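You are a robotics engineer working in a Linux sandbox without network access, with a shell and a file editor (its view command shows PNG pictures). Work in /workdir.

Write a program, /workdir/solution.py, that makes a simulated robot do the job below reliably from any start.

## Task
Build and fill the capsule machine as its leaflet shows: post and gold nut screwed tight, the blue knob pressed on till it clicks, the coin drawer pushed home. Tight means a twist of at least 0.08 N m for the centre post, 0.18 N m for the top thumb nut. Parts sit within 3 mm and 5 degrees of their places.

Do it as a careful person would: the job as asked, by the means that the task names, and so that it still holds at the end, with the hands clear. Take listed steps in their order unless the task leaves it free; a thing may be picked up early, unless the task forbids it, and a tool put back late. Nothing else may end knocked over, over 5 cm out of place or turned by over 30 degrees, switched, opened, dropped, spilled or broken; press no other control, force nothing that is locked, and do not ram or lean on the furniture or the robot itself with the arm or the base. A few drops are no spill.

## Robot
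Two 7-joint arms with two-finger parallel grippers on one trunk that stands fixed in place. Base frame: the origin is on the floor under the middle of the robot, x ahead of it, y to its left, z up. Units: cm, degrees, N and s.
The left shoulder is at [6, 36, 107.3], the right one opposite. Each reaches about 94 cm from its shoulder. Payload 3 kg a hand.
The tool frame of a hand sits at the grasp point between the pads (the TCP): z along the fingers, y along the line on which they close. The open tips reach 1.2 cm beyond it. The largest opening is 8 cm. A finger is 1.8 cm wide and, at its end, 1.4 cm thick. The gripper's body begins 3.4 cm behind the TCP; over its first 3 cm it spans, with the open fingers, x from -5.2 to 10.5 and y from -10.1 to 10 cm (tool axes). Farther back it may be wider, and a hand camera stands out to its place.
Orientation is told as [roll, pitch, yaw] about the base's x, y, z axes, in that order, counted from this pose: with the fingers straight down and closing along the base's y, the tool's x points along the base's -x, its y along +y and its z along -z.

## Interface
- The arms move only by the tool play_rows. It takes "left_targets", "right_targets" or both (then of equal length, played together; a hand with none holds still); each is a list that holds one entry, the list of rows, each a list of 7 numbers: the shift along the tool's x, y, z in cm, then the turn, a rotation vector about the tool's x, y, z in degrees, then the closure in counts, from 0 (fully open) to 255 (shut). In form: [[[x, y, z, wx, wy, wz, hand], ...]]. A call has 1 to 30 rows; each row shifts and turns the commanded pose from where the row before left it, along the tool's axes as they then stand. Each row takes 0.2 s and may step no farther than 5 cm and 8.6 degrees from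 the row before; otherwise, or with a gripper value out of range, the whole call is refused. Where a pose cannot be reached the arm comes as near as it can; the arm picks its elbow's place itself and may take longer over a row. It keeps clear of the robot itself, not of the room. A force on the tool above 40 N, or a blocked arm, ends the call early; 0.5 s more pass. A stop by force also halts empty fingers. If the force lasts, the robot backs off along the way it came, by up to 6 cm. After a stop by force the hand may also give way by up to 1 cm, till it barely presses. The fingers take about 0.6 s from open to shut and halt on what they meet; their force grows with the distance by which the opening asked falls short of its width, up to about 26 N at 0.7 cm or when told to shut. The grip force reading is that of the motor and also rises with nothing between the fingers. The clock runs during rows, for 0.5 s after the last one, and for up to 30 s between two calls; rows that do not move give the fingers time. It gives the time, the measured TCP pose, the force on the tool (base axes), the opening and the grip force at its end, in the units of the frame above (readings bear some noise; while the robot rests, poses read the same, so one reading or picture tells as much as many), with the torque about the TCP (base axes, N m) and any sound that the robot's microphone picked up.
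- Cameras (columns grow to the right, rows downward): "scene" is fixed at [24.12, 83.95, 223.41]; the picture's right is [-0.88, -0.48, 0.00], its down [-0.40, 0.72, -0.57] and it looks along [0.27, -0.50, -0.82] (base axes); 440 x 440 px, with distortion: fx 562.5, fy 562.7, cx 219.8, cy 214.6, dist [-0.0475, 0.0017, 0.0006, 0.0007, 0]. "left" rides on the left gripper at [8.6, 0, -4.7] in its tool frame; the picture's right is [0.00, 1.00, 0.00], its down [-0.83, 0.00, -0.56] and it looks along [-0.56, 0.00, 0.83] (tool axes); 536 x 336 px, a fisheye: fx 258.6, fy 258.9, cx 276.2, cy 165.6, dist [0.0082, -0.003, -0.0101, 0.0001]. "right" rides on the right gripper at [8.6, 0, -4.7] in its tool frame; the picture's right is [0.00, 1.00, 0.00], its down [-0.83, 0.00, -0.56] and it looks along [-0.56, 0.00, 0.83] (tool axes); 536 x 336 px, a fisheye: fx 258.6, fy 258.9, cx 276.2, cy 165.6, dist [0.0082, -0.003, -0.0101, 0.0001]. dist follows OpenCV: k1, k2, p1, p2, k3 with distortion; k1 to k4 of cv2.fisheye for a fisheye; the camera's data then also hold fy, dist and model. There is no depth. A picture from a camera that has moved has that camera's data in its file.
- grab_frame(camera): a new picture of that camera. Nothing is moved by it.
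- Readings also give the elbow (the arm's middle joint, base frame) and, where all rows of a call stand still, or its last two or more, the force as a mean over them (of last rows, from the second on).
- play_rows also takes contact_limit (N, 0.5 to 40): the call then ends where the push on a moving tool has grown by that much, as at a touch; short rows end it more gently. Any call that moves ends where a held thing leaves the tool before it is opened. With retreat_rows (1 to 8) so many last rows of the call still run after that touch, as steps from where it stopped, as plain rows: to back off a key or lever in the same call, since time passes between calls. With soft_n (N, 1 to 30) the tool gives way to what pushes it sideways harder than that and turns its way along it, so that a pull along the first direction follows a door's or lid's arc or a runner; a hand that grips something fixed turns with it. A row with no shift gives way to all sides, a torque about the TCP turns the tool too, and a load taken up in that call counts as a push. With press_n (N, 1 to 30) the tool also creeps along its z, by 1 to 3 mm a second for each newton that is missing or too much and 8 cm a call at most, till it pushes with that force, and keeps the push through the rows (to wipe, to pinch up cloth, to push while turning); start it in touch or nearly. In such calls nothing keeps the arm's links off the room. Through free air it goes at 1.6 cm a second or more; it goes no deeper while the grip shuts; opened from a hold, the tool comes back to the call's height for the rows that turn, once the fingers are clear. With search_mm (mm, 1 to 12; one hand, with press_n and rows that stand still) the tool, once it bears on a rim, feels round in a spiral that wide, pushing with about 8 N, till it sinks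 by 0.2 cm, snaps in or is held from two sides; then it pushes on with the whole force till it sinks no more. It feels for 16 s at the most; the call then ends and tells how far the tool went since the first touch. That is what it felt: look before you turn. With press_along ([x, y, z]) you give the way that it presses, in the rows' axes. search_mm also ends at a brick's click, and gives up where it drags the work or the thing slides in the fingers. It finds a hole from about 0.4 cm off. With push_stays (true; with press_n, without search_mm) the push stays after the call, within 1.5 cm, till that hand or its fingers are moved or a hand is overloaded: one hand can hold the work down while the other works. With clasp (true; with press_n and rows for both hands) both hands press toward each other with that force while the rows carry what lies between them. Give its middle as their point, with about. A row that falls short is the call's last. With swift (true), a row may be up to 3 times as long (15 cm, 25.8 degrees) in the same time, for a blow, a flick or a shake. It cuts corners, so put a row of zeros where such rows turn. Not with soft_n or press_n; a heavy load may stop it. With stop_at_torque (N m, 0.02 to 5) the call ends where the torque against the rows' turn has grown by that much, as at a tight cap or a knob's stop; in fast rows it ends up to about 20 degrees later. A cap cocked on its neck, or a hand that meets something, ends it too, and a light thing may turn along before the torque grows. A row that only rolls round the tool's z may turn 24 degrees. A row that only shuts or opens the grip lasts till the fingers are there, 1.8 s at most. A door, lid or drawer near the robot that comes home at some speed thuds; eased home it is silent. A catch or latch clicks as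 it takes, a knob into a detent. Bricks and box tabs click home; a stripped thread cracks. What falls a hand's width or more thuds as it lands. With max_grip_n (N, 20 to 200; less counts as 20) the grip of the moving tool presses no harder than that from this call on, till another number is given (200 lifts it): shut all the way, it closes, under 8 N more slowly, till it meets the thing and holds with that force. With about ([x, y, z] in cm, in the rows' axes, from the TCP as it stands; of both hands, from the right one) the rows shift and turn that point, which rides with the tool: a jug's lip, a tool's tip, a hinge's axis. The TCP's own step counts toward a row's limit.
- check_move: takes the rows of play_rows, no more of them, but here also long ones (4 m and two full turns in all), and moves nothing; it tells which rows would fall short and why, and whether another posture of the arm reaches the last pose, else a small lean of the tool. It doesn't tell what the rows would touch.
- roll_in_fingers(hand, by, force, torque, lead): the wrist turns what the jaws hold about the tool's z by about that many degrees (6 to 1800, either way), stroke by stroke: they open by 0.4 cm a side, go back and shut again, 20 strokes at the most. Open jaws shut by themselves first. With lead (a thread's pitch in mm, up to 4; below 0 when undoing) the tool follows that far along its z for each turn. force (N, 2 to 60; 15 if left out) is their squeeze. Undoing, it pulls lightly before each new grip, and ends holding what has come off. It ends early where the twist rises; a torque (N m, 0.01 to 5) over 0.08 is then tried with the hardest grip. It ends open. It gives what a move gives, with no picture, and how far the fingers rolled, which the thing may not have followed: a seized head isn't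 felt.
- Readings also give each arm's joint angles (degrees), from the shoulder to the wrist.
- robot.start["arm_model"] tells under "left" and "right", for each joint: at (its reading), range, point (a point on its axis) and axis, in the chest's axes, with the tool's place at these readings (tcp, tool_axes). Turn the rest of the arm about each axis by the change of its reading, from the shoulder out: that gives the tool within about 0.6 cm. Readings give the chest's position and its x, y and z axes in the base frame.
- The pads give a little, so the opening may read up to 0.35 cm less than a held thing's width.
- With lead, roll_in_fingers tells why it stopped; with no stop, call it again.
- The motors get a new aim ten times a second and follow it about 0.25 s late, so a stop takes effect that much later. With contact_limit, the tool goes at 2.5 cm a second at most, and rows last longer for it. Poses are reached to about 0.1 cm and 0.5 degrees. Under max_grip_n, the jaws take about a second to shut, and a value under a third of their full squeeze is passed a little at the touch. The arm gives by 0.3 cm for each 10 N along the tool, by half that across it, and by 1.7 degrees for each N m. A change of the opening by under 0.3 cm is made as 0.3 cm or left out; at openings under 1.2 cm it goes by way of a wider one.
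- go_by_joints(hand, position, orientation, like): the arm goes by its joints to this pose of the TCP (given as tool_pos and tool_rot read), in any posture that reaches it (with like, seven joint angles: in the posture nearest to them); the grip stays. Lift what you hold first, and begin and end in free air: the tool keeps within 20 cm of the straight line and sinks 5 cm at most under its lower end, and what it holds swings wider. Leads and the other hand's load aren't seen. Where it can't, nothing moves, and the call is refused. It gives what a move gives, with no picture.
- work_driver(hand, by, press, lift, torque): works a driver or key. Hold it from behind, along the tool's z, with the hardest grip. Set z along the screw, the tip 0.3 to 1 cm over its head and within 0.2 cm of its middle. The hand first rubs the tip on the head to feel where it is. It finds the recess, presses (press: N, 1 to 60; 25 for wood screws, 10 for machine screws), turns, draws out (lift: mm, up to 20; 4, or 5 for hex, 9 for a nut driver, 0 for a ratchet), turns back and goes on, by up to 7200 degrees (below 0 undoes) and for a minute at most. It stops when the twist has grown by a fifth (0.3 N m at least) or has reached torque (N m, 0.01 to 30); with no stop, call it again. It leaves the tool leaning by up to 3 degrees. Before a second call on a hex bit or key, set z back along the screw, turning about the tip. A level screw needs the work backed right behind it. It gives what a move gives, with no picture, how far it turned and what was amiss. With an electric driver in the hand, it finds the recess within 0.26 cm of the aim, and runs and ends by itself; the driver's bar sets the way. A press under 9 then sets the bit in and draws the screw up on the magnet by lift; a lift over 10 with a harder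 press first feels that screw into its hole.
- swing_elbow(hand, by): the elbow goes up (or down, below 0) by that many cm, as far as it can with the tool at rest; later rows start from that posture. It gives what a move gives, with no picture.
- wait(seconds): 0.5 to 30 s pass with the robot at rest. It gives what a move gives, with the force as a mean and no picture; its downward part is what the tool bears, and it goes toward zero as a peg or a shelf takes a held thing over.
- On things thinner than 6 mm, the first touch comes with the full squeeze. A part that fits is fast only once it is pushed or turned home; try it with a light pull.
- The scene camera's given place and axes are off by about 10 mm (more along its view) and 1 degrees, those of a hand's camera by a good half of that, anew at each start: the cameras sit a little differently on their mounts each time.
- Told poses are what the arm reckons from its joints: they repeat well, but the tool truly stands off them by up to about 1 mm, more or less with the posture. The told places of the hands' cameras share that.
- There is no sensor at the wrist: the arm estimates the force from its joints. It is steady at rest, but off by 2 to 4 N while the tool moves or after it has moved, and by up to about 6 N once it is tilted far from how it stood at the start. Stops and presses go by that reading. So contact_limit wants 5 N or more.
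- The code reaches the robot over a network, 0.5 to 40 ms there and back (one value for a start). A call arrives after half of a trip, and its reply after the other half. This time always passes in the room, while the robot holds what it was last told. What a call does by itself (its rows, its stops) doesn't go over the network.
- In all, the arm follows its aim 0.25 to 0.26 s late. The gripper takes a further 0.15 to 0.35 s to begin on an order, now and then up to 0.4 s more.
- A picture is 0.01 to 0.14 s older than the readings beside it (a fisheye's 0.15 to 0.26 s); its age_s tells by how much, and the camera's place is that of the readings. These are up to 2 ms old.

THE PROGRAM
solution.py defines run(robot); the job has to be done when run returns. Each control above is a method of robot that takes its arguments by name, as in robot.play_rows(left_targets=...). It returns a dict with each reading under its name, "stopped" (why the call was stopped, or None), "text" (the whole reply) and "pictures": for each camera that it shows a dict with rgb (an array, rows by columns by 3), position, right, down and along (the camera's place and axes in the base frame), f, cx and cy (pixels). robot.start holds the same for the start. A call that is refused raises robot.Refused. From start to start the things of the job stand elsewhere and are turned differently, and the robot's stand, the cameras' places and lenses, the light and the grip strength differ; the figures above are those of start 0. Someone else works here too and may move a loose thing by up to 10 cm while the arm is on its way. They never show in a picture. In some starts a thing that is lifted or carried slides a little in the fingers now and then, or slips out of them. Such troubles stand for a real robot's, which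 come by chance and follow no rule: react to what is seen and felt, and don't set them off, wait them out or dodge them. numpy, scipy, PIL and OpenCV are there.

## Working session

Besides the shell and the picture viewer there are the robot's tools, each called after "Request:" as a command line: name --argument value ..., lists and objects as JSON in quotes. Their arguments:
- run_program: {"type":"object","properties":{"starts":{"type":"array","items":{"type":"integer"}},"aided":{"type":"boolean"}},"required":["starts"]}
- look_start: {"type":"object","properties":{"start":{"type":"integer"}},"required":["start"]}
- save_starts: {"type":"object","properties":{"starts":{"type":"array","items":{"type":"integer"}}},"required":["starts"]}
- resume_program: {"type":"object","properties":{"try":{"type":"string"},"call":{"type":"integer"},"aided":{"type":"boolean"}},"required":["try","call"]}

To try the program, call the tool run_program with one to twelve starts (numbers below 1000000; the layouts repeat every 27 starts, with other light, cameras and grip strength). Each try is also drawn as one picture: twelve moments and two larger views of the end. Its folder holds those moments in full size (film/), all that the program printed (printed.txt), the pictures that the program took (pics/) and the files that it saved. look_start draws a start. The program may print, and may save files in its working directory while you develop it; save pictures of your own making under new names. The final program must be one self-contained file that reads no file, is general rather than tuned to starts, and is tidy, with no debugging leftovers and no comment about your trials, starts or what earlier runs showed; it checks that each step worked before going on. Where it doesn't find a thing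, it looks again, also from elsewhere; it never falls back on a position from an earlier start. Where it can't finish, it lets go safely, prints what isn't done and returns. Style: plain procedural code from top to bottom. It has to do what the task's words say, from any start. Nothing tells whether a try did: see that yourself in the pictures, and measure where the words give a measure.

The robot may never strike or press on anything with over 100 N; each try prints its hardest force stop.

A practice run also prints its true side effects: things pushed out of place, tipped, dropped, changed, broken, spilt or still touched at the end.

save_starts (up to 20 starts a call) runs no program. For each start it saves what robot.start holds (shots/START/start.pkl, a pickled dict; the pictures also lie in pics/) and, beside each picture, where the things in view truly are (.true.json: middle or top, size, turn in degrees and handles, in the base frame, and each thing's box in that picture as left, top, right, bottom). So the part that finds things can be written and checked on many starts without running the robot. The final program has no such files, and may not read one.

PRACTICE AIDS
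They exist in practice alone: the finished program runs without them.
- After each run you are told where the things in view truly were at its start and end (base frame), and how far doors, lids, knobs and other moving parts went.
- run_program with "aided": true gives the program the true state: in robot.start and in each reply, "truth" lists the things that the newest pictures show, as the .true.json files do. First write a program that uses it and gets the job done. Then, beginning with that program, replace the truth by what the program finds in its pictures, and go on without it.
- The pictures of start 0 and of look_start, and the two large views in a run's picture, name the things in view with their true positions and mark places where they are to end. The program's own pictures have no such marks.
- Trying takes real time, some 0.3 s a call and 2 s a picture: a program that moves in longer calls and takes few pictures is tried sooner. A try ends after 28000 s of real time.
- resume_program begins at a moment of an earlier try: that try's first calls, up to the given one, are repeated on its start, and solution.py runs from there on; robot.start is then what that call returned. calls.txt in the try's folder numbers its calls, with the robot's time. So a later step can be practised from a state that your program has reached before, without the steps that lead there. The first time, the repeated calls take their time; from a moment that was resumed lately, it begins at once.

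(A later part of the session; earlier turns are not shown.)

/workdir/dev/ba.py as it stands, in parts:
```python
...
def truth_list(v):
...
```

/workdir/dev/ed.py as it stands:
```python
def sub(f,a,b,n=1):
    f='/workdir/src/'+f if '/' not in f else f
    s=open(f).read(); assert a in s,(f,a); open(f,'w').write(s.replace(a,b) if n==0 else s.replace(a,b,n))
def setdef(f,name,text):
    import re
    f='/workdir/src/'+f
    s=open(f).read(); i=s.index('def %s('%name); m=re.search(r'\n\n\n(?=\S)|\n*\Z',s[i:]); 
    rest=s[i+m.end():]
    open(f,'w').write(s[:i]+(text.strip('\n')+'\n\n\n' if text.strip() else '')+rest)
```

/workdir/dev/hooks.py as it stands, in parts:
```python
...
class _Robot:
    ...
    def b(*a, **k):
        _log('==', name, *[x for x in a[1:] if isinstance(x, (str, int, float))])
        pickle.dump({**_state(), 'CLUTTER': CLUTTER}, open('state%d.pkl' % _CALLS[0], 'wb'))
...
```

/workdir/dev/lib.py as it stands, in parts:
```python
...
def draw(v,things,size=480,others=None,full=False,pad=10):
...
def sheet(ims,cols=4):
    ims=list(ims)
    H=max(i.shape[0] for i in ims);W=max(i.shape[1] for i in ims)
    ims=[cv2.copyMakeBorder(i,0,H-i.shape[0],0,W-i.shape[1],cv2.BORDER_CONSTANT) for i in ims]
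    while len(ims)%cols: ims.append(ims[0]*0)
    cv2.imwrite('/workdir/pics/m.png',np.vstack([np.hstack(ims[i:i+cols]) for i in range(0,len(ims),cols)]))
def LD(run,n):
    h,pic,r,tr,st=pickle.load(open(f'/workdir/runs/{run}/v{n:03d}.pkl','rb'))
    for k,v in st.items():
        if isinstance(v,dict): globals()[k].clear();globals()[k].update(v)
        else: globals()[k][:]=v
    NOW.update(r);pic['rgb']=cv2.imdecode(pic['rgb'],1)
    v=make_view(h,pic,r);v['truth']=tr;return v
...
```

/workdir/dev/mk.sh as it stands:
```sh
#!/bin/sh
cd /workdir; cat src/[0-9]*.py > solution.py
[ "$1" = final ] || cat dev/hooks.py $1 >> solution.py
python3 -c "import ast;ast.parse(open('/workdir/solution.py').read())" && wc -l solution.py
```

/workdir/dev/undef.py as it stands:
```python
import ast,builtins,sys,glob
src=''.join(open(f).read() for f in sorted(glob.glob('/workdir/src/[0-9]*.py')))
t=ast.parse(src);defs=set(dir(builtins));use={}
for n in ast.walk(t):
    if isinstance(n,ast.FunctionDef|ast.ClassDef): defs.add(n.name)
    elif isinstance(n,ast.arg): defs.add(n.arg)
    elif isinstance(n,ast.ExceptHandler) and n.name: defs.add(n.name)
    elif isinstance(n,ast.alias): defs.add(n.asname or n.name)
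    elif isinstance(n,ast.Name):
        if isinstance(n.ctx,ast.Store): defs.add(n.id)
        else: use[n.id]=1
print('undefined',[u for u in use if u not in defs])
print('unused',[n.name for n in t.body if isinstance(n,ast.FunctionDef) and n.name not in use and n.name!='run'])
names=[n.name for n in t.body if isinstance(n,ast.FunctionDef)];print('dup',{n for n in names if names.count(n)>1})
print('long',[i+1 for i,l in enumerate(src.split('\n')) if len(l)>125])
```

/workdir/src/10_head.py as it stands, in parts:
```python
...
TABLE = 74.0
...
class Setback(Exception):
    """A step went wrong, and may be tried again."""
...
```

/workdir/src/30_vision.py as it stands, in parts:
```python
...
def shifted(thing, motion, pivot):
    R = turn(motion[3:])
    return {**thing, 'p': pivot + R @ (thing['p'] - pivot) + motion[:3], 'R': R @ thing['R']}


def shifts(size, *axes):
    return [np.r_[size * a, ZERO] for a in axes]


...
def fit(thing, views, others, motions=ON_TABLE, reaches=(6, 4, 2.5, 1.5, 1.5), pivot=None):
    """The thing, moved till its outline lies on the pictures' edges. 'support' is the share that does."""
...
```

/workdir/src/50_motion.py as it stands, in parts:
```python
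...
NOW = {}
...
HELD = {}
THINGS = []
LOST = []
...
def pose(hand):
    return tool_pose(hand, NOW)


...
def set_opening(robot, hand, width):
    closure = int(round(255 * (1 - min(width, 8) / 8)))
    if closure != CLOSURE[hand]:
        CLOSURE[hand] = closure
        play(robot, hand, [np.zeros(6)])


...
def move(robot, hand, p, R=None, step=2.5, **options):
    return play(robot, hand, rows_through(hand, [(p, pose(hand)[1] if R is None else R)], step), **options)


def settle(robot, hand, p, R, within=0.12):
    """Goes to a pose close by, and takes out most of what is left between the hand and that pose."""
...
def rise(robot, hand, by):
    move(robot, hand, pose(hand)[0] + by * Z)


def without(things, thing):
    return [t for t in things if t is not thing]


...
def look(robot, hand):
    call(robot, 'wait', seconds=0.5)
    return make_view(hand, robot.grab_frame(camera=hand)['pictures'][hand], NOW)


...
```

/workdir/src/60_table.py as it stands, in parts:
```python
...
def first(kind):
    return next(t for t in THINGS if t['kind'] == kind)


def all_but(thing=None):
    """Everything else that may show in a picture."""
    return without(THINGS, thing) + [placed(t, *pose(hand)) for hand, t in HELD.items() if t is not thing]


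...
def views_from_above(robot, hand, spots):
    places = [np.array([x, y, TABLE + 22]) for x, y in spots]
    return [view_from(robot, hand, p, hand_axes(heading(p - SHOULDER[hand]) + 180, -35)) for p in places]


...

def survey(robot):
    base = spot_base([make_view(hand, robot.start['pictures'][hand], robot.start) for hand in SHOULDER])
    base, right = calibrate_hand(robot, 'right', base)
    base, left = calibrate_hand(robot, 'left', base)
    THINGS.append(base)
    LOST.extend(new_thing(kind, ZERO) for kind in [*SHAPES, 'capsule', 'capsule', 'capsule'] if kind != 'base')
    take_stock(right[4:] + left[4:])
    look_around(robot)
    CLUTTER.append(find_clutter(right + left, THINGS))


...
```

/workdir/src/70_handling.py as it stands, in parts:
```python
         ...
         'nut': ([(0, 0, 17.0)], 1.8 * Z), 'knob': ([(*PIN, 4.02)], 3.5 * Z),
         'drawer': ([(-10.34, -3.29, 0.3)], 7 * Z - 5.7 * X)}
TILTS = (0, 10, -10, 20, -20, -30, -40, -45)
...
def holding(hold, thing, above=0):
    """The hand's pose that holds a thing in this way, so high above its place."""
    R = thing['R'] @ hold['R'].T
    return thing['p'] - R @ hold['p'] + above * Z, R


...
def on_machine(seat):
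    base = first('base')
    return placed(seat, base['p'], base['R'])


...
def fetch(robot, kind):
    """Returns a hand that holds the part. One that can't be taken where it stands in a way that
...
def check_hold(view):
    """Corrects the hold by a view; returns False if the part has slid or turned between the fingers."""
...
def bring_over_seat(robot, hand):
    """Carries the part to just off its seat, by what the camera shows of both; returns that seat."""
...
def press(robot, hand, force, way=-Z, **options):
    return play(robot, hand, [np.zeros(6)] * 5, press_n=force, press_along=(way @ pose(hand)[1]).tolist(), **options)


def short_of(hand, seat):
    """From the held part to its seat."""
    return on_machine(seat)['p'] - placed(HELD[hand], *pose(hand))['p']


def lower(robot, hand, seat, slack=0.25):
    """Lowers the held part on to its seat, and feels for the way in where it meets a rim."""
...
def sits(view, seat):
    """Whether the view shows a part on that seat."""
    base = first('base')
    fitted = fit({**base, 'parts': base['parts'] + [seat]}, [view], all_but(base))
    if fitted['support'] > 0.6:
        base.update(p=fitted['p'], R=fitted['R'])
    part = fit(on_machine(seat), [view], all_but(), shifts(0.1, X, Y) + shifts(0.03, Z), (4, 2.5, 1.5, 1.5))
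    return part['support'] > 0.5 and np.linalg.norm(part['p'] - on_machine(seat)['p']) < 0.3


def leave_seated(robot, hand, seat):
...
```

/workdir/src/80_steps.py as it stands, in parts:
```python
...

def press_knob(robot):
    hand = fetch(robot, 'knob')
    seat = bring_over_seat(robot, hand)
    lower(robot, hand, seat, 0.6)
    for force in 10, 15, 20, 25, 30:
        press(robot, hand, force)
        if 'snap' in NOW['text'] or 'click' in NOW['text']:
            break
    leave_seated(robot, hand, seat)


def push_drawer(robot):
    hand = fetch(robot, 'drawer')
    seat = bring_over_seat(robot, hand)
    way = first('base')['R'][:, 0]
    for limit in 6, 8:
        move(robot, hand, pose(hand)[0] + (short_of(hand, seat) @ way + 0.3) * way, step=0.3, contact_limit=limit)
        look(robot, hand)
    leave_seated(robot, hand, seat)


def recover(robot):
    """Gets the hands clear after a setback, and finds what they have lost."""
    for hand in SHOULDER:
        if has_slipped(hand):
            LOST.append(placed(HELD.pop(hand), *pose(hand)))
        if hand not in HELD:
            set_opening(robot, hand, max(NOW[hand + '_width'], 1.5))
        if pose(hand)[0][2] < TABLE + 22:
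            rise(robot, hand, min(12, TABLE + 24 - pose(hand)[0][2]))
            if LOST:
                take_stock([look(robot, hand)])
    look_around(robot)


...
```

```bash
cd /workdir; cat > /tmp/b8.py <<'EOF'
exec(open('/workdir/dev/ba.py').read())
ims=[]
for run,n in (('019_start1',6),('020_start1',7),('020_start1',8),('020_start1',9)):
    v=LD(run,n);T=truth_list(v);b=[t for t in T if t['kind']=='base'][0];d=[t for t in T if t['kind']=='drawer'][0];o=without(T,b)
    f=fit(b,[v],o,shifts(0.3,b['R'][:,0])+shifts(0.03,Y,Z),(4,2.5,1.5));print(f['support'],f['seen'],f['p']-b['p'])
    f2=fit(shifted(b,np.r_[1.4,0,0,0,0,0],b['p']),[v],o,shifts(0.1,b['R'][:,0])+shifts(0.03,Y,Z),(4,2.5,1.5));print('  off',f2['support'],f2['p']-b['p'])
    g=fit(d,[v],without(T,d),shifts(0.1,X,Y)+shifts(0.03,Z),(4,2.5,1.5,1.5));print('  drawer',g['support'],g['seen'],g['p']-d['p'])
    ims.append(draw(v,[f,g],640,T[:0]+[f,g],full=True))
sheet(ims,2)
EOF
python3 /tmp/b8.py
```

```text
0.6666666666666666 15 [ 0.05 -0.01 -0.01]
  off 0.0 [ 1.4 -0.   0. ]
  drawer 0.6363636363636364 33 [0.14 0.01 0.04]
0.88 25 [0.05 0.01 0.05]
  off 0.17391304347826086 [ 1.39  0.   -0.01]
  drawer 0.4 6 [ 0.02 -0.    0.  ]
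0.8114754098360656 122 [0.09 0.06 0.07]
  off 0.2872340425531915 [ 1.27  0.01 -0.  ]
  drawer 0.6470588235294118 34 [0.19 0.04 0.02]
0.8047337278106509 169 [0.07 0.04 0.05]
  off 0.4064516129032258 [ 1.29  0.   -0.02]
  drawer 0.5882352941176471 34 [0.15 0.02 0.01]
```

View /workdir/pics/m.png

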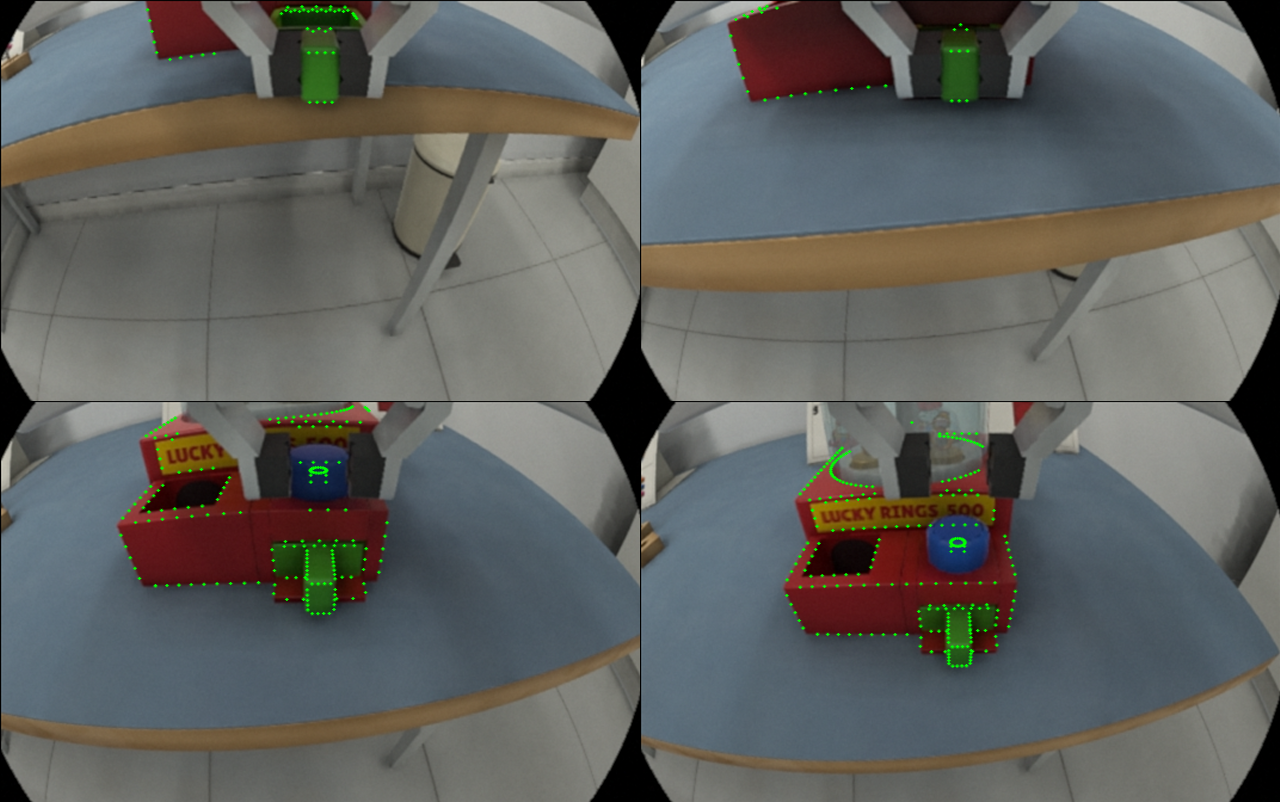

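```bash
cd /workdir; python3 - <<'EOF'
exec(open('/workdir/dev/ed.py').read())
sub('70_handling.py',"(-10.34, -3.29, 0.3)","(-10.42, -3.29, 0.36)")
sub('70_handling.py',"return part['support'] > 0.5 and","return part['support'] > 0.45 and")
sub('60_table.py',"places = [np.array([x, y, TABLE + 22]) for x, y in spots]","places = [np.array([x, y, TABLE + (31 if hand in HELD else 22)]) for x, y in spots]")
sub('60_table.py',"def survey(robot):\n","def survey(robot):\n    THINGS.clear()\n    LOST.clear()\n")
f='80_steps.py'
setdef(f,'press_knob','''
def press_till_click(robot, hand):
    for force in 14, 22, 30:
        press(robot, hand, force)
        if 'snap' in NOW['text'] or 'click' in NOW['text']:
            return True
    return False


def press_knob(robot):
    """Presses the knob on as it is held, and, if that brings no click, once more with the fingertips."""
    hand = fetch(robot, 'knob')
    seat = bring_over_seat(robot, hand)
    lower(robot, hand, seat, 0.45)
    p, R = pose(hand)
    clicked = press_till_click(robot, hand)
    leave_seated(robot, hand, seat)
    if not clicked:
        set_opening(robot, hand, 0)
        move(robot, hand, p + Z, R, step=0.4, contact_limit=6)
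        clicked = press_till_click(robot, hand)
        rise(robot, hand, 5)
    if not clicked:
        THINGS.append(on_machine(first('base')['parts'].pop()))
        raise Setback('it did not click')
''')
setdef(f,'push_drawer','''
def push_drawer(robot):
    """Slides the drawer in till it meets its stop; on the way it makes sure that it isn't shoving the machine."""
    hand = fetch(robot, 'drawer')
    seat = bring_over_seat(robot, hand)
    base = first('base')
    way = base['R'][:, 0]
    front, partway = (on_machine({**seat, 'p': seat['p'] - back * X}) for back in (5.7, 3.6))
    if move(robot, hand, *holding(HELD[hand], front, 0.4), step=0.5, contact_limit=8):
        raise Setback('it met something in front of its slot')
    check_hold(look(robot, hand))
    settle(robot, hand, *holding(HELD[hand], front, 0.1), 0.06)
    move(robot, hand, *holding(HELD[hand], partway, 0.1), step=0.3, contact_limit=9)
    if fit(base, [look(robot, hand)], all_but(base), shifts(0.1, way) + shifts(0.03, Y, Z), (4, 2.5, 1.5))['support'] > 0.35:
        for limit in 7, 10:
            move(robot, hand, pose(hand)[0] + (short_of(hand, seat) @ way + 0.35) * way, step=0.3, contact_limit=limit)
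            if short_of(hand, seat) @ way < -0.1:
                break
        if short_of(hand, seat) @ way < 0.15:
            return leave_seated(robot, hand, seat)
    move(robot, hand, *holding(HELD[hand], front, 0.1), step=0.4)
    raise Setback('it would not go into its slot')
''')
EOF
dev/mk.sh; python3 dev/undef.py
```

```text
1482 solution.py
undefined []
unused ['lean']
dup set()
long [311, 455, 1059, 1164, 1197, 1273]
```

Request:
run_program --starts '[0,2,3,4,5,6,7,8,9,10,11,12]' --aided true

```text
start 0: the program ran to its end; ended at 135 s after 86 calls; force stops 0; side effects: none; picture: runs/022_start0/film.png
truly, at the start (base frame, cm): capsule machine base middle [75.0, -6.2, 78.8], turned -84.0 degrees; capsule wheel middle [71.7, 11.0, 75.2], turned -80.0 degrees; ring capsule middle [70.4, -18.9, 75.7], turned 118.0 degrees; ring capsule middle [72.0, -26.1, 75.7], turned -157.0 degrees; ring capsule middle [59.6, -16.2, 75.7], turned 82.0 degrees; ring capsule middle [64.6, -19.3, 75.7], turned 154.0 degrees; hopper tube middle [78.6, 23.7, 77.6], turned -91.0 degrees; hopper lid middle [82.6, -22.2, 75.9], turned -96.0 degrees; coin drawer middle [66.7, 26.6, 74.9], turned -80.0 degrees; centre post middle [90.3, 23.6, 78.9], turned -92.0 degrees; top thumb nut middle [88.9, 8.4, 74.9], turned -67.0 degrees; turn knob middle [78.5, 36.0, 74.9], turned -74.0 degrees; tall wire hoop middle [79.0, 42.6, 80.3], turned 0.0 degrees; low wire hoop middle [79.0, 46.1, 78.5], turned 0.0 degrees; tall wire hoop middle [79.0, 50.2, 80.3], turned 0.0 degrees
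truly, at the end (base frame, cm): capsule machine base middle [75.0, -6.2, 78.8], turned -84.0 degrees; capsule wheel middle [71.7, 11.0, 75.2], turned -80.0 degrees; ring capsule middle [70.4, -18.9, 75.7], turned 118.0 degrees; ring capsule middle [72.0, -26.1, 75.7], turned -157.0 degrees; ring capsule middle [59.6, -16.2, 75.7], turned 82.0 degrees; ring capsule middle [64.6, -19.3, 75.7], turned 154.0 degrees; hopper tube middle [78.6, 23.7, 77.6], turned -91.0 degrees; hopper lid middle [82.6, -22.2, 75.9], turned -96.0 degrees; coin drawer middle [66.7, 26.6, 74.9], turned -80.0 degrees; centre post middle [90.3, 23.6, 78.9], turned -92.0 degrees; top thumb nut middle [88.9, 8.4, 74.9], turned -67.0 degrees; turn knob middle [78.5, 36.0, 74.9], turned -74.0 degrees; tall wire hoop middle [79.0, 42.6, 80.3], turned 0.0 degrees; low wire hoop middle [79.0, 46.1, 78.5], turned 0.0 degrees; tall wire hoop middle [79.0, 50.2, 80.3], turned 0.0 degrees; hoop block middle [79.0, 48.0, 75.0], turned -90.0 degrees
Stopped: can't find the base. Not done: look the table over, put the wheel on the axle, put in capsule 1, put in capsule 2, put in capsule 3, put in capsule 4, put the post on the stud, screw the post down, tighten the post, put the tube in, put the lid on, put the nut on, screw the nut tight, press the knob on, push the drawer home

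start 2: the program ran to its end; ended at 1014 s after 440 calls; force stops 0; side effects: none; picture: runs/022_start2/film.png
truly, at the start (base frame, cm): capsule machine base middle [75.6, -5.3, 78.8], turned -85.0 degrees; capsule wheel middle [69.8, 12.1, 75.2], turned -72.0 degrees; ring capsule middle [68.2, -18.4, 75.7], turned 124.0 degrees; ring capsule middle [71.9, -23.9, 75.7], turned 176.0 degrees; ring capsule middle [59.4, -18.9, 75.7], turned 140.0 degrees; ring capsule middle [65.3, -27.0, 75.7], turned -154.0 degrees; hopper tube middle [82.7, 20.6, 77.6], turned -90.0 degrees; hopper lid middle [81.7, -22.6, 75.9], turned -97.0 degrees; coin drawer middle [69.3, 23.7, 74.9], turned -86.0 degrees; centre post middle [77.0, 33.5, 78.9], turned -61.0 degrees; top thumb nut middle [83.5, 8.7, 74.9], turned -80.0 degrees; turn knob middle [58.5, 32.7, 74.9], turned -103.0 degrees; post holder middle [77.0, 33.5, 75.0], turned -61.0 degrees; tall wire hoop middle [79.0, 42.6, 80.3], turned 0.0 degrees; low wire hoop middle [79.0, 46.1, 78.5], turned 0.0 degrees; tall wire hoop middle [79.0, 50.2, 80.3], turned 0.0 degrees
truly, at the end (base frame, cm): capsule machine base middle [75.0, -5.3, 78.8], turned -86.0 degrees; capsule wheel middle [78.2, -5.1, 81.2], turned -85.0 degrees; ring capsule middle [80.7, -7.3, 82.1], turned -167.0 degrees; ring capsule middle [80.4, -2.6, 82.1], turned -166.0 degrees; ring capsule middle [76.0, -7.7, 82.1], turned -169.0 degrees; ring capsule middle [75.6, -3.0, 82.1], turned -45.0 degrees; hopper tube middle [78.1, -5.1, 83.6], turned -101.0 degrees; hopper lid middle [78.2, -5.1, 88.4], turned -94.0 degrees; coin drawer middle [68.0, -9.1, 75.3], turned -86.0 degrees; centre post middle [78.2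, -5.1, 87.0], turned -132.0 degrees; top thumb nut middle [78.2, -5.1, 91.3], turned -105.0 degrees; turn knob middle [69.0, -9.1, 78.9], turned 36.0 degrees; tall wire hoop middle [79.0, 42.6, 80.3], turned 0.0 degrees; low wire hoop middle [79.0, 46.1, 78.5], turned 0.0 degrees; tall wire hoop middle [79.0, 50.2, 80.3], turned 0.0 degrees; post holder middle [77.0, 33.5, 75.0], turned -61.0 degrees
The machine is built and filled.

start 3: the program ran to its end; ended at 941 s after 373 calls; force stops 0; side effects: none; picture: runs/022_start3/film.png
truly, at the start (base frame, cm): capsule machine base middle [73.3, -5.1, 78.8], turned -90.0 degrees; capsule wheel middle [69.3, 12.0, 75.2], turned -86.0 degrees; ring capsule middle [69.4, -18.1, 75.7], turned 102.0 degrees; ring capsule middle [70.3, -25.3, 75.7], turned 171.0 degrees; ring capsule middle [58.6, -14.1, 75.7], turned 141.0 degrees; ring capsule middle [64.0, -19.3, 75.7], turned -178.0 degrees; hopper tube middle [84.8, 20.6, 77.6], turned -112.0 degrees; hopper lid middle [81.7, -22.3, 75.9], turned -92.0 degrees; coin drawer middle [69.3, 23.5, 74.9], turned -107.0 degrees; centre post middle [88.9, 33.4, 78.9], turned -68.0 degrees; top thumb nut middle [89.5, 8.3, 74.9], turned -117.0 degrees; turn knob middle [72.9, 32.7, 74.9], turned -112.0 degrees; tall wire hoop middle [79.0, 42.6, 80.3], turned 0.0 degrees; low wire hoop middle [79.0, 46.1, 78.5], turned 0.0 degrees; tall wire hoop middle [79.0, 50.2, 80.3], turned 0.0 degrees; hoop block middle [79.0, 48.0, 75.0], turned -90.0 degrees
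truly, at the end (base frame, cm): capsule machine base middle [71.8, -6.6, 78.8], turned -92.0 degrees; capsule wheel middle [75.0, -6.8, 81.2], turned 177.0 degrees; ring capsule middle [72.7, -4.2, 82.1], turned -14.0 degrees; ring capsule middle [77.5, -4.5, 82.1], turned 123.0 degrees; ring capsule middle [77.2, -9.2, 82.1], turned 93.0 degrees; ring capsule middle [72.5, -9.0, 82.1], turned 164.0 degrees; hopper tube middle [75.0, -6.7, 83.6], turned -129.0 degrees; hopper lid middle [74.9, -6.7, 88.4], turned -80.0 degrees; coin drawer middle [64.4, -9.7, 75.3], turned -92.0 degrees; centre post middle [75.0, -6.7, 87.0], turned -101.0 degrees; top thumb nut middle [75.0, -6.7, 91.3], turned -160.0 degrees; turn knob middle [65.4, -9.7, 78.9], turned -120.0 degrees; tall wire hoop middle [79.0, 42.6, 80.3], turned 0.0 degrees; low wire hoop middle [79.0, 46.1, 78.5], turned 0.0 degrees; tall wire hoop middle [79.0, 50.2, 80.3], turned 0.0 degrees; hoop block middle [79.0, 48.0, 75.0], turned -90.0 degrees
The machine is built and filled.

start 4: the program ran to its end; ended at 383 s after 232 calls; force stops 0; side effects: none; picture: runs/022_start4/film.png
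truly, at the start (base frame, cm): capsule machine base middle [75.3, -6.0, 78.8], turned -94.0 degrees; capsule wheel middle [70.5, 9.7, 75.2], turned -89.0 degrees; ring capsule middle [70.4, -18.9, 75.7], turned 90.0 degrees; ring capsule middle [57.8, -14.1, 75.7], turned 175.0 degrees; ring capsule middle [64.4, -18.6, 75.7], turned 118.0 degrees; ring capsule middle [71.4, -26.3, 75.7], turned 164.0 degrees; hopper tube middle [82.5, 20.1, 77.6], turned -87.0 degrees; hopper lid middle [81.9, -22.4, 75.9], turned -80.0 degrees; coin drawer middle [60.9, 25.5, 74.9], turned -92.0 degrees; centre post middle [77.9, 33.3, 78.9], turned -104.0 degrees; top thumb nut middle [81.4, 5.9, 74.9], turned -65.0 degrees; turn knob middle [72.5, 23.1, 74.9], turned -60.0 degrees; tall wire hoop middle [79.0, 42.6, 80.3], turned 0.0 degrees; post holder middle [77.9, 33.3, 75.0], turned -104.0 degrees; low wire hoop middle [79.0, 46.1, 78.5], turned 0.0 degrees; tall wire hoop middle [79.0, 50.2, 80.3], turned 0.0 degrees
truly, at the end (base frame, cm): capsule machine base middle [75.7, -6.3, 78.8], turned -96.0 degrees; capsule wheel middle [78.8, -6.6, 81.2], turned -101.0 degrees; ring capsule middle [62.2, 9.8, 75.7], turned -15.0 degrees; ring capsule middle [76.1, -8.5, 82.1], turned -151.0 degrees; ring capsule middle [76.9, -3.8, 82.1], turned -141.0 degrees; ring capsule middle [71.4, -26.3, 75.7], turned 164.0 degrees; hopper tube middle [82.5, 20.1, 77.6], turned -87.0 degrees; hopper lid middle [81.9, -22.4, 75.9], turned -80.0 degrees; coin drawer middle [60.9, 25.5, 74.9], turned -92.0 degrees; centre post middle [77.9, 33.3, 78.9], turned -104.0 degrees; top thumb nut middle [81.4, 5.9, 74.9], turned -65.0 degrees; turn knob middle [72.5, 23.1, 74.9], turned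 -60.0 degrees; tall wire hoop middle [79.0, 42.6, 80.3], turned 0.0 degrees; low wire hoop middle [79.0, 46.1, 78.5], turned 0.0 degrees; tall wire hoop middle [79.0, 50.2, 80.3], turned 0.0 degrees; post holder middle [77.9, 33.3, 75.0], turned -104.0 degrees
Stopped: it would not go down on to its seat. Not done: put in capsule 3, put in capsule 4, put the post on the stud, screw the post down, tighten the post, put the tube in, put the lid on, put the nut on, screw the nut tight, press the knob on, push the drawer home

start 5: the program ran to its end; ended at 901 s after 390 calls; force stops 0; side effects: none; picture: runs/022_start5/film.png
truly, at the start (base frame, cm): capsule machine base middle [73.1, -6.1, 78.8], turned -99.0 degrees; capsule wheel middle [66.0, 12.0, 75.2], turned -88.0 degrees; ring capsule middle [68.1, -18.2, 75.7], turned 117.0 degrees; ring capsule middle [68.3, -27.0, 75.7], turned -174.0 degrees; ring capsule middle [58.9, -16.8, 75.7], turned 108.0 degrees; ring capsule middle [60.6, -25.1, 75.7], turned -168.0 degrees; hopper tube middle [85.1, 21.1, 77.6], turned -105.0 degrees; hopper lid middle [79.8, -24.4, 75.9], turned -90.0 degrees; coin drawer middle [68.3, 26.8, 74.9], turned -79.0 degrees; centre post middle [82.7, 34.3, 78.9], turned -103.0 degrees; top thumb nut middle [87.5, 9.6, 74.9], turned -114.0 degrees; turn knob middle [60.2, 22.1, 74.9], turned -81.0 degrees; tall wire hoop middle [79.0, 42.6, 80.3], turned 0.0 degrees; low wire hoop middle [79.0, 46.1, 78.5], turned 0.0 degrees; tall wire hoop middle [79.0, 50.2, 80.3], turned 0.0 degrees; post holder middle [82.7, 34.3, 75.0], turned -103.0 degrees
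truly, at the end (base frame, cm): capsule machine base middle [73.3, -6.0, 78.8], turned -99.0 degrees; capsule wheel middle [76.4, -6.5, 81.2], turned -99.0 degrees; ring capsule middle [74.5, -3.7, 82.1], turned 146.0 degrees; ring capsule middle [73.7, -8.5, 82.1], turned 99.0 degrees; ring capsule middle [78.4, -9.2, 82.1], turned 153.0 degrees; hopper tube middle [76.4, -6.5, 83.6], turned -116.0 degrees; hopper lid middle [76.5, -6.6, 88.4], turned -69.0 degrees; coin drawer middle [65.6, -8.1, 75.3], turned -99.0 degrees; centre post middle [76.4, -6.5, 87.0], turned -173.0 degrees; top thumb nut middle [76.4, -6.5, 91.3], turned -158.0 degrees; turn knob middle [66.6, -8.3, 78.9], turned -75.0 degrees; tall wire hoop middle [79.0, 42.6, 80.3], turned 0.0 degrees; low wire hoop middle [79.0, 46.1, 78.5], turned 0.0 degrees; tall wire hoop middle [79.0, 50.2, 80.3], turned 0.0 degrees; hoop block middle [79.0, 48.0, 75.0], turned -90.0 degrees; price ticket middle [79.0, 53.7, 77.0], turned -180.0 degrees
The machine is built and filled.

start 6: the program ran to its end; ended at 1177 s after 596 calls; force stops 0; side effects: none; picture: runs/022_start6/film.png
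truly, at the start (base frame, cm): capsule machine base middle [72.8, -6.4, 78.8], turned -97.0 degrees; capsule wheel middle [68.0, 10.7, 75.2], turned -71.0 degrees; ring capsule middle [70.1, -19.0, 75.7], turned 117.0 degrees; ring capsule middle [70.0, -27.1, 75.7], turned 165.0 degrees; ring capsule middle [62.8, -17.9, 75.7], turned 99.0 degrees; ring capsule middle [58.3, -23.6, 75.7], turned 144.0 degrees; hopper tube middle [78.8, 23.0, 77.6], turned -89.0 degrees; hopper lid middle [80.9, -22.8, 75.9], turned -81.0 degrees; coin drawer middle [60.3, 25.2, 74.9], turned -95.0 degrees; centre post middle [79.2, 33.3, 78.9], turned -91.0 degrees; top thumb nut middle [84.8, 8.5, 74.9], turned -82.0 degrees; turn knob middle [63.0, 33.8, 74.9], turned -109.0 degrees; tall wire hoop middle [79.0, 42.6, 80.3], turned 0.0 degrees; post holder middle [79.2, 33.3, 75.0], turned -91.0 degrees; low wire hoop middle [79.0, 46.1, 78.5], turned 0.0 degrees; tall wire hoop middle [79.0, 50.2, 80.3], turned 0.0 degrees
truly, at the end (base frame, cm): capsule machine base middle [72.9, -6.2, 78.8], turned -98.0 degrees; capsule wheel middle [76.0, -6.7, 81.2], turned 174.0 degrees; ring capsule middle [78.7, -4.6, 82.1], turned 78.0 degrees; ring capsule middle [73.9, -4.1, 82.1], turned -129.0 degrees; ring capsule middle [78.1, -9.4, 82.1], turned 9.0 degrees; ring capsule middle [73.4, -8.8, 82.1], turned 168.0 degrees; hopper tube middle [76.0, -6.7, 83.6], turned -97.0 degrees; hopper lid middle [76.0, -6.7, 88.4], turned -74.0 degrees; coin drawer middle [65.2, -8.4, 75.3], turned -99.0 degrees; centre post middle [76.0, -6.7, 87.0], turned -150.0 degrees; top thumb nut middle [76.0, -6.7, 91.3], turned -142.0 degrees; turn knob middle [66.2, -8.6, 78.9], turned 21.0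 degrees; tall wire hoop middle [79.0, 42.6, 80.3], turned 0.0 degrees; low wire hoop middle [79.0, 46.1, 78.5], turned 0.0 degrees; tall wire hoop middle [79.0, 50.2, 80.3], turned 0.0 degrees; post holder middle [79.2, 33.3, 75.0], turned -91.0 degrees
The machine is built and filled.

start 7: the program ran to its end; ended at 1228 s after 562 calls; force stops 0; side effects: none; picture: runs/022_start7/film.png
truly, at the start (base frame, cm): capsule machine base middle [73.5, -6.2, 78.8], turned -87.0 degrees; capsule wheel middle [66.2, 12.0, 75.2], turned -52.0 degrees; ring capsule middle [69.2, -16.9, 75.7], turned 122.0 degrees; ring capsule middle [70.0, -26.7, 75.7], turned 160.0 degrees; ring capsule middle [59.4, -7.2, 75.7], turned 99.0 degrees; ring capsule middle [59.6, -27.5, 75.7], turned 175.0 degrees; hopper tube middle [80.0, 22.5, 77.6], turned -90.0 degrees; hopper lid middle [80.0, -23.6, 75.9], turned -84.0 degrees; coin drawer middle [66.5, 25.2, 74.9], turned -113.0 degrees; centre post middle [90.2, 29.7, 78.9], turned -75.0 degrees; top thumb nut middle [84.5, 6.5, 74.9], turned -88.0 degrees; turn knob middle [69.7, 37.4, 74.9], turned -111.0 degrees; tall wire hoop middle [79.0, 42.6, 80.3], turned 0.0 degrees; low wire hoop middle [79.0, 46.1, 78.5], turned 0.0 degrees; tall wire hoop middle [79.0, 50.2, 80.3], turned 0.0 degrees; hoop block middle [79.0, 48.0, 75.0], turned -90.0 degrees
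truly, at the end (base frame, cm): capsule machine base middle [72.3, -7.8, 78.8], turned -90.0 degrees; capsule wheel middle [75.4, -7.8, 81.2], turned -4.0 degrees; ring capsule middle [77.7, -10.3, 82.1], turned -177.0 degrees; ring capsule middle [78.0, -5.6, 82.1], turned -156.0 degrees; ring capsule middle [72.9, -10.0, 82.1], turned 142.0 degrees; ring capsule middle [73.2, -5.2, 82.1], turned -72.0 degrees; hopper tube middle [75.5, -7.8, 83.6], turned -120.0 degrees; hopper lid middle [75.6, -7.8, 88.4], turned -69.0 degrees; coin drawer middle [65.0, -10.9, 75.3], turned -90.0 degrees; centre post middle [75.5, -7.8, 87.0], turned -106.0 degrees; top thumb nut middle [75.5, -7.8, 91.3], turned 177.0 degrees; turn knob middle [66.0, -11.0, 78.9], turned -89.0 degrees; tall wire hoop middle [79.0, 42.6, 80.3], turned 0.0 degrees; low wire hoop middle [79.0, 46.1, 78.5], turned 0.0 degrees; tall wire hoop middle [79.0, 50.2, 80.3], turned 0.0 degrees; hoop block middle [79.0, 48.0, 75.0], turned -90.0 degrees
The machine is built and filled.

start 8: the program ran to its end; ended at 946 s after 375 calls; force stops 0; side effects: none; picture: runs/022_start8/film.png
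truly, at the start (base frame, cm): capsule machine base middle [74.4, -5.6, 78.8], turned -82.0 degrees; capsule wheel middle [66.7, 12.2, 75.2], turned -79.0 degrees; ring capsule middle [59.2, -10.3, 75.7], turned 88.0 degrees; ring capsule middle [73.5, -19.2, 75.7], turned 155.0 degrees; ring capsule middle [68.3, -20.9, 75.7], turned 95.0 degrees; ring capsule middle [58.8, -15.4, 75.7], turned -161.0 degrees; hopper tube middle [83.1, 19.3, 77.6], turned -88.0 degrees; hopper lid middle [84.5, -23.1, 75.9], turned -93.0 degrees; coin drawer middle [69.6, 26.8, 74.9], turned -90.0 degrees; centre post middle [81.5, 34.2, 78.9], turned -109.0 degrees; top thumb nut middle [84.0, 6.0, 74.9], turned -69.0 degrees; turn knob middle [69.3, 35.4, 74.9], turned -79.0 degrees; tall wire hoop middle [79.0, 42.6, 80.3], turned 0.0 degrees
truly, at the end (base frame, cm): capsule machine base middle [71.8, -8.6, 78.8], turned -83.0 degrees; capsule wheel middle [75.0, -8.2, 81.2], turned -84.0 degrees; ring capsule middle [77.6, -10.4, 82.1], turned 52.0 degrees; ring capsule middle [72.3, -6.1, 82.1], turned -169.0 degrees; ring capsule middle [77.1, -5.6, 82.1], turned 102.0 degrees; ring capsule middle [72.9, -10.9, 82.1], turned -154.0 degrees; hopper tube middle [74.9, -8.2, 83.6], turned -95.0 degrees; hopper lid middle [74.9, -8.2, 88.4], turned -88.0 degrees; coin drawer middle [65.0, -12.7, 75.3], turned -83.0 degrees; centre post middle [75.0, -8.3, 87.0], turned -178.0 degrees; top thumb nut middle [75.0, -8.3, 91.3], turned -135.0 degrees; turn knob middle [66.0, -12.6, 78.9], turned -56.0 degrees; tall wire hoop middle [79.0, 42.6, 80.3], turned 0.0 degrees; low wire hoop middle [79.0, 46.1, 78.5], turned 0.0 degrees; tall wire hoop middle [79.0, 50.2, 80.3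], turned 0.0 degrees; hoop block middle [79.0, 48.0, 75.0], turned -90.0 degrees
The machine is built and filled.

start 9: the program ran to its end; ended at 620 s after 313 calls; force stops 0; side effects: none; picture: runs/022_start9/film.png
truly, at the start (base frame, cm): capsule machine base middle [72.2, -4.7, 78.8], turned -92.0 degrees; capsule wheel middle [69.6, 11.3, 75.2], turned -70.0 degrees; ring capsule middle [75.4, -18.9, 75.7], turned 112.0 degrees; ring capsule middle [70.2, -17.8, 75.7], turned 166.0 degrees; ring capsule middle [61.8, -15.7, 75.7], turned 144.0 degrees; ring capsule middle [68.9, -25.4, 75.7], turned -162.0 degrees; hopper tube middle [84.5, 25.1, 77.6], turned -83.0 degrees; hopper lid middle [88.9, -20.4, 75.9], turned -86.0 degrees; coin drawer middle [65.5, 25.7, 74.9], turned -79.0 degrees; centre post middle [90.5, 36.6, 78.9], turned -98.0 degrees; top thumb nut middle [80.6, 8.1, 74.9], turned -69.0 degrees; turn knob middle [71.0, 34.4, 74.9], turned -101.0 degrees; tall wire hoop middle [79.0, 42.6, 80.3], turned 0.0 degrees; low wire hoop middle [79.0, 46.1, 78.5], turned 0.0 degrees; tall wire hoop middle [79.0, 50.2, 80.3], turned 0.0 degrees
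truly, at the end (base frame, cm): capsule machine base middle [72.2, -4.5, 78.8], turned -96.0 degrees; capsule wheel middle [75.4, -4.9, 81.2], turned 174.0 degrees; ring capsule middle [77.9, -2.8, 82.1], turned 60.0 degrees; ring capsule middle [73.3, -2.3, 82.1], turned 69.0 degrees; ring capsule middle [72.8, -7.0, 82.1], turned 152.0 degrees; ring capsule middle [77.5, -7.5, 82.1], turned 116.0 degrees; hopper tube middle [80.2, 16.4, 77.6], turned -79.0 degrees; hopper lid middle [88.9, -20.4, 75.9], turned -86.0 degrees; coin drawer middle [65.5, 25.7, 74.9], turned -79.0 degrees; centre post middle [75.4, -4.9, 87.0], turned -104.0 degrees; top thumb nut middle [80.6, 8.1, 74.9], turned -69.0 degrees; turn knob middle [71.0, 34.4, 74.9], turned -101.0 degrees; tall wire hoop middle [79.0, 42.6, 80.3], turned 0.0 degrees; low wire hoop middle [79.0, 46.1, 78.5], turned 0.0 degrees; tall wire hoop middle [79.0, 50.2, 80.3], turned 0.0 degrees; hoop block middle [79.0, 48.0, 75.0], turned -90.0 degrees
Stopped: the fingers did not close on it as they should. Not done: put the tube in, put the lid on, put the nut on, screw the nut tight, press the knob on, push the drawer home

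start 10: the program ran to its end; ended at 424 s after 248 calls; force stops 0; side effects: none; picture: runs/022_start10/film.png
truly, at the start (base frame, cm): capsule machine base middle [77.6, -6.3, 78.8], turned -82.0 degrees; capsule wheel middle [68.0, 9.3, 75.2], turned -90.0 degrees; ring capsule middle [63.2, -8.3, 75.7], turned 131.0 degrees; ring capsule middle [70.3, -18.8, 75.7], turned -157.0 degrees; ring capsule middle [60.4, -13.7, 75.7], turned 83.0 degrees; ring capsule middle [60.7, -20.6, 75.7], turned -153.0 degrees; hopper tube middle [80.5, 23.9, 77.6], turned -90.0 degrees; hopper lid middle [81.3, -24.0, 75.9], turned -93.0 degrees; coin drawer middle [60.8, 21.1, 74.9], turned -93.0 degrees; centre post middle [83.6, 34.1, 78.9], turned -76.0 degrees; top thumb nut middle [84.0, 11.7, 74.9], turned -74.0 degrees; turn knob middle [70.4, 26.7, 74.9], turned -105.0 degrees; tall wire hoop middle [79.0, 42.6, 80.3], turned 0.0 degrees
truly, at the end (base frame, cm): capsule machine base middle [74.8, -7.7, 78.8], turned -82.0 degrees; capsule wheel middle [77.9, -7.3, 81.2], turned -82.0 degrees; ring capsule middle [63.2, -8.3, 75.7], turned 131.0 degrees; ring capsule middle [70.3, -18.8, 75.7], turned -157.0 degrees; ring capsule middle [75.8, -9.9, 82.1], turned 92.0 degrees; ring capsule middle [75.2, -5.2, 82.1], turned 143.0 degrees; hopper tube middle [80.5, 23.9, 77.6], turned -90.0 degrees; hopper lid middle [81.3, -24.0, 75.9], turned -93.0 degrees; coin drawer middle [60.8, 21.1, 74.9], turned -93.0 degrees; centre post middle [83.6, 34.1, 78.9], turned -76.0 degrees; top thumb nut middle [84.0, 11.7, 74.9], turned -74.0 degrees; turn knob middle [70.4, 26.7, 74.9], turned -105.0 degrees; tall wire hoop middle [79.0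, 42.6, 80.3], turned 0.0 degrees; low wire hoop middle [79.0, 46.1, 78.5], turned 0.0 degrees; tall wire hoop middle [79.0, 50.2, 80.3], turned 0.0 degrees; hoop block middle [79.0, 48.0, 75.0], turned -90.0 degrees
Stopped: can't find the capsule. Not done: put in capsule 3, put in capsule 4, put the post on the stud, screw the post down, tighten the post, put the tube in, put the lid on, put the nut on, screw the nut tight, press the knob on, push the drawer home

start 11: the program ran to its end; ended at 961 s after 365 calls; force stops 0; side effects: none; picture: runs/022_start11/film.png
truly, at the start (base frame, cm): capsule machine base middle [74.7, -5.6, 78.8], turned -85.0 degrees; capsule wheel middle [66.8, 11.7, 75.2], turned -67.0 degrees; ring capsule middle [68.5, -18.9, 75.7], turned 83.0 degrees; ring capsule middle [68.6, -27.5, 75.7], turned -176.0 degrees; ring capsule middle [59.6, -10.2, 75.7], turned 123.0 degrees; ring capsule middle [61.3, -24.1, 75.7], turned 159.0 degrees; hopper tube middle [82.9, 23.7, 77.6], turned -92.0 degrees; hopper lid middle [84.1, -23.6, 75.9], turned -86.0 degrees; coin drawer middle [71.2, 25.9, 74.9], turned -78.0 degrees; centre post middle [85.1, 36.0, 78.9], turned -65.0 degrees; top thumb nut middle [81.6, 12.6, 74.9], turned -75.0 degrees; turn knob middle [62.9, 30.1, 74.9], turned -102.0 degrees; tall wire hoop middle [79.0, 42.6, 80.3], turned 0.0 degrees; low wire hoop middle [79.0, 46.1, 78.5], turned 0.0 degrees; tall wire hoop middle [79.0, 50.2, 80.3], turned 0.0 degrees; post holder middle [85.1, 36.0, 75.0], turned -65.0 degrees
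truly, at the end (base frame, cm): capsule machine base middle [75.0, -5.7, 78.8], turned -88.0 degrees; capsule wheel middle [78.2, -5.6, 81.2], turned -178.0 degrees; ring capsule middle [80.7, -7.9, 82.1], turned 145.0 degrees; ring capsule middle [80.4, -3.2, 82.1], turned -129.0 degrees; ring capsule middle [75.9, -8.1, 82.1], turned 156.0 degrees; ring capsule middle [75.7, -3.3, 82.1], turned 102.0 degrees; hopper tube middle [78.2, -5.6, 83.6], turned -85.0 degrees; hopper lid middle [78.2, -5.7, 88.4], turned -70.0 degrees; coin drawer middle [67.9, -9.2, 75.3], turned -88.0 degrees; centre post middle [78.2, -5.6, 87.0], turned -123.0 degrees; top thumb nut middle [78.2, -5.6, 91.3], turned -136.0 degrees; turn knob middle [68.9, -9.2, 78.9], turned -86.0 degrees; tall wire hoop middle [79.0, 42.6, 80.3], turned 0.0 degrees; low wire hoop middle [79.0, 46.1, 78.5], turned 0.0 degrees; tall wire hoop middle [79.0, 50.2, 80.3], turned 0.0 degrees; hoop block middle [79.0, 48.0, 75.0], turned -90.0 degrees
The machine is built and filled.

start 12: the program ran to its end; ended at 770 s after 399 calls; force stops 0; side effects: none; picture: runs/022_start12/film.png
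truly, at the start (base frame, cm): capsule machine base middle [77.7, -5.6, 78.8], turned -82.0 degrees; capsule wheel middle [68.5, 13.0, 75.2], turned -93.0 degrees; ring capsule middle [69.5, -17.5, 75.7], turned 108.0 degrees; ring capsule middle [70.0, -23.4, 75.7], turned 163.0 degrees; ring capsule middle [63.1, -19.7, 75.7], turned 88.0 degrees; ring capsule middle [62.4, -14.0, 75.7], turned 169.0 degrees; hopper tube middle [84.3, 19.1, 77.6], turned -88.0 degrees; hopper lid middle [79.8, -22.8, 75.9], turned -86.0 degrees; coin drawer middle [66.8, 25.6, 74.9], turned -99.0 degrees; centre post middle [81.5, 32.3, 78.9], turned -88.0 degrees; top thumb nut middle [88.9, 6.9, 74.9], turned -95.0 degrees; turn knob middle [68.8, 35.0, 74.9], turned -78.0 degrees; tall wire hoop middle [79.0, 42.6, 80.3], turned 0.0 degrees
truly, at the end (base frame, cm): capsule machine base middle [69.2, -3.8, 78.8], turned -85.0 degrees; capsule wheel middle [72.3, -3.5, 81.2], turned -85.0 degrees; ring capsule middle [74.8, -5.6, 82.1], turned 171.0 degrees; ring capsule middle [69.6, -1.3, 82.1], turned 109.0 degrees; ring capsule middle [74.4, -0.9, 82.1], turned 109.0 degrees; ring capsule middle [70.1, -6.1, 82.1], turned 163.0 degrees; hopper tube middle [72.2, -3.5, 83.6], turned -98.0 degrees; hopper lid middle [72.3, -3.6, 88.4], turned -67.0 degrees; coin drawer middle [66.8, 25.6, 74.9], turned -99.0 degrees; centre post middle [72.3, -3.5, 87.0], turned -128.0 degrees; top thumb nut middle [81.6, -8.6, 75.5], turned 9.0 degrees; turn knob middle [68.8, 35.0, 74.9], turned -78.0 degrees; tall wire hoop middle [79.0, 42.6, 80.3], turned 0.0 degrees; low wire hoop middle [79.0, 46.1, 78.5], turned 0.0 degrees; tall wire hoop middle [79.0, 50.2, 80.3], turned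 0.0 degrees; hoop block middle [79.0, 48.0, 75.0], turned -90.0 degrees
Stopped: can't find the nut. Not done: put the nut on, screw the nut tight, press the knob on, push the drawer home
```

```bash
cd /workdir; for s in 0 2 3 4 5 6 7 8 9 10 11 12; do echo "-- $s"; grep -E "!|left the|leaves|slid|thud|heard: [^s]" runs/022_start$s/log.txt | sed -E "s/(left|right) joints allow[^]]*\]//; s/ M \[[^]]*\]//; s/ F \[[^]]*\]//" | cut -c1-150 | head -14; done
```

```text
-- 0
 128.6 #85 !! Unfinished in survey can't find the base
-- 2
-- 3
 249.0 #148   !locate False
-- 4
 185.6 #114   !slid err [-0.2   0.1   0.17] tilt 3/1
 199.3 #123   !slid err [-0.41  0.31  0.34] tilt 1/2
 211.4 #127 !! Setback in lower it would not go down on to its seat
 219.1 #132   !slid err [-0.15  0.07  0.16] tilt 1/0
 225.3 #137 !! Setback in bring_over_seat the hand can't take it to its seat
 248.2 #151   !slid err [ 0.08 -0.07  0.26] tilt 4/0
 260.6 #159   !slid err [ 0.24 -0.11  0.31] tilt 5/8
 269.5 #163 !! Setback in lower it would not go down on to its seat
 304.8 #184 !! Setback in lower it would not go down on to its seat
 315.0 #195   !slid err [ 0.12 -0.1   0.32] tilt 5/1
 330.4 #203 !! Setback in lower it would not go down on to its seat
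 364.1 #221 !! Setback in lower it would not go down on to its seat
 364.1 #221 !! Unfinished in attempt it would not go down on to its seat
-- 5
 858.2 #357     play left {} [64.2, 21.16, 82.93] w 0.0 stopped in row 6 (left hand): the held thing left the tool; the commanded pose is now the meas
 860.1 #357 !! Setback in play it slipped out of the fingers
-- 6
 186.9 #112   !slid err [-0.03  0.09  0.04] dyaw -0 tilt 0/1
 349.7 #218     play left {} [79.21, 33.27, 90.96] w 0.0 stopped in row 3 (left hand): the held thing left the tool; the commanded pose is now the mea
 351.2 #218 !! Setback in play it slipped out of the fingers
 898.9 #524   !slid err [0.02 0.05 0.01]
1151.1 #577   !slid err [-0.12  0.13  0.12] dyaw -0 tilt 1/0
-- 7
 185.4 #107 !! Setback in shut_on the fingers did not close on it as they should
 195.6 #114   !locate False
 214.0 #125   !slid err [0.04 0.14 0.18] dyaw 0
 310.1 #187   !slid err [-0.15  0.11  0.26] tilt 1/0
 331.2 #197 !! Setback in lower it would not go down on to its seat
 338.9 #202   !slid err [-0.21  0.22  0.27] tilt 0/2
 344.8 #207 !! Setback in bring_over_seat the hand can't take it to its seat
 369.2 #221   !slid err [-0.01  0.03  0.2 ]
 403.4 #245   !slid err [0.05 0.12 0.19]
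 416.4 #255   !sits not err [-0.11  0.43  0.03]
 735.0 #381   !slid err [-0.11 -0.01  0.13]
 766.4 #400   !slid err [-0.02  0.12  0.15]
1045.0 #466 !! Setback in screw_nut it does not get tight
1124.1 #501 !! Setback in screw_nut it does not get tight
-- 8
 592.0 #257   !slid err [ 0.03 -0.03 -0.02] tilt 0/1
-- 9
 175.0 #104   !slid err [-0.07 -0.15  0.15]
 523.8 #253 !! Setback in shut_on the fingers did not close on it as they should
 542.0 #265 !! Setback in shut_on the fingers did not close on it as they should
 559.8 #277 !! Setback in shut_on the fingers did not close on it as they should
 577.0 #288 !! Setback in shut_on the fingers did not close on it as they should
 594.0 #299 !! Setback in shut_on the fingers did not close on it as they should
 612.5 #311 !! Setback in shut_on the fingers did not close on it as they should
 612.5 #311 !! Unfinished in attempt the fingers did not close on it as they should
-- 10
 119.9 #72 !! Setback in shut_on the fingers did not close on it as they should
 130.4 #79   !locate False
 416.2 #246 !! Unfinished in look_around can't find the capsule
-- 11
-- 12
 505.9 #251   !slid err [-0.04 -0.07  0.1 ] tilt 1/0
 579.3 #298   !slid err [-0.61  0.11 -0.85] tilt 10/1
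 587.0 #306   !sits not err [-9.28  5.1  16.4 ] tilt 0/90
 589.0 #309   !sits not err [-9.25  5.08 16.4 ] tilt 0/90
 589.9 #310 !! Setback in leave_seated it does not sit where it should
 763.0 #398 !! Unfinished in look_around can't find the nut
```

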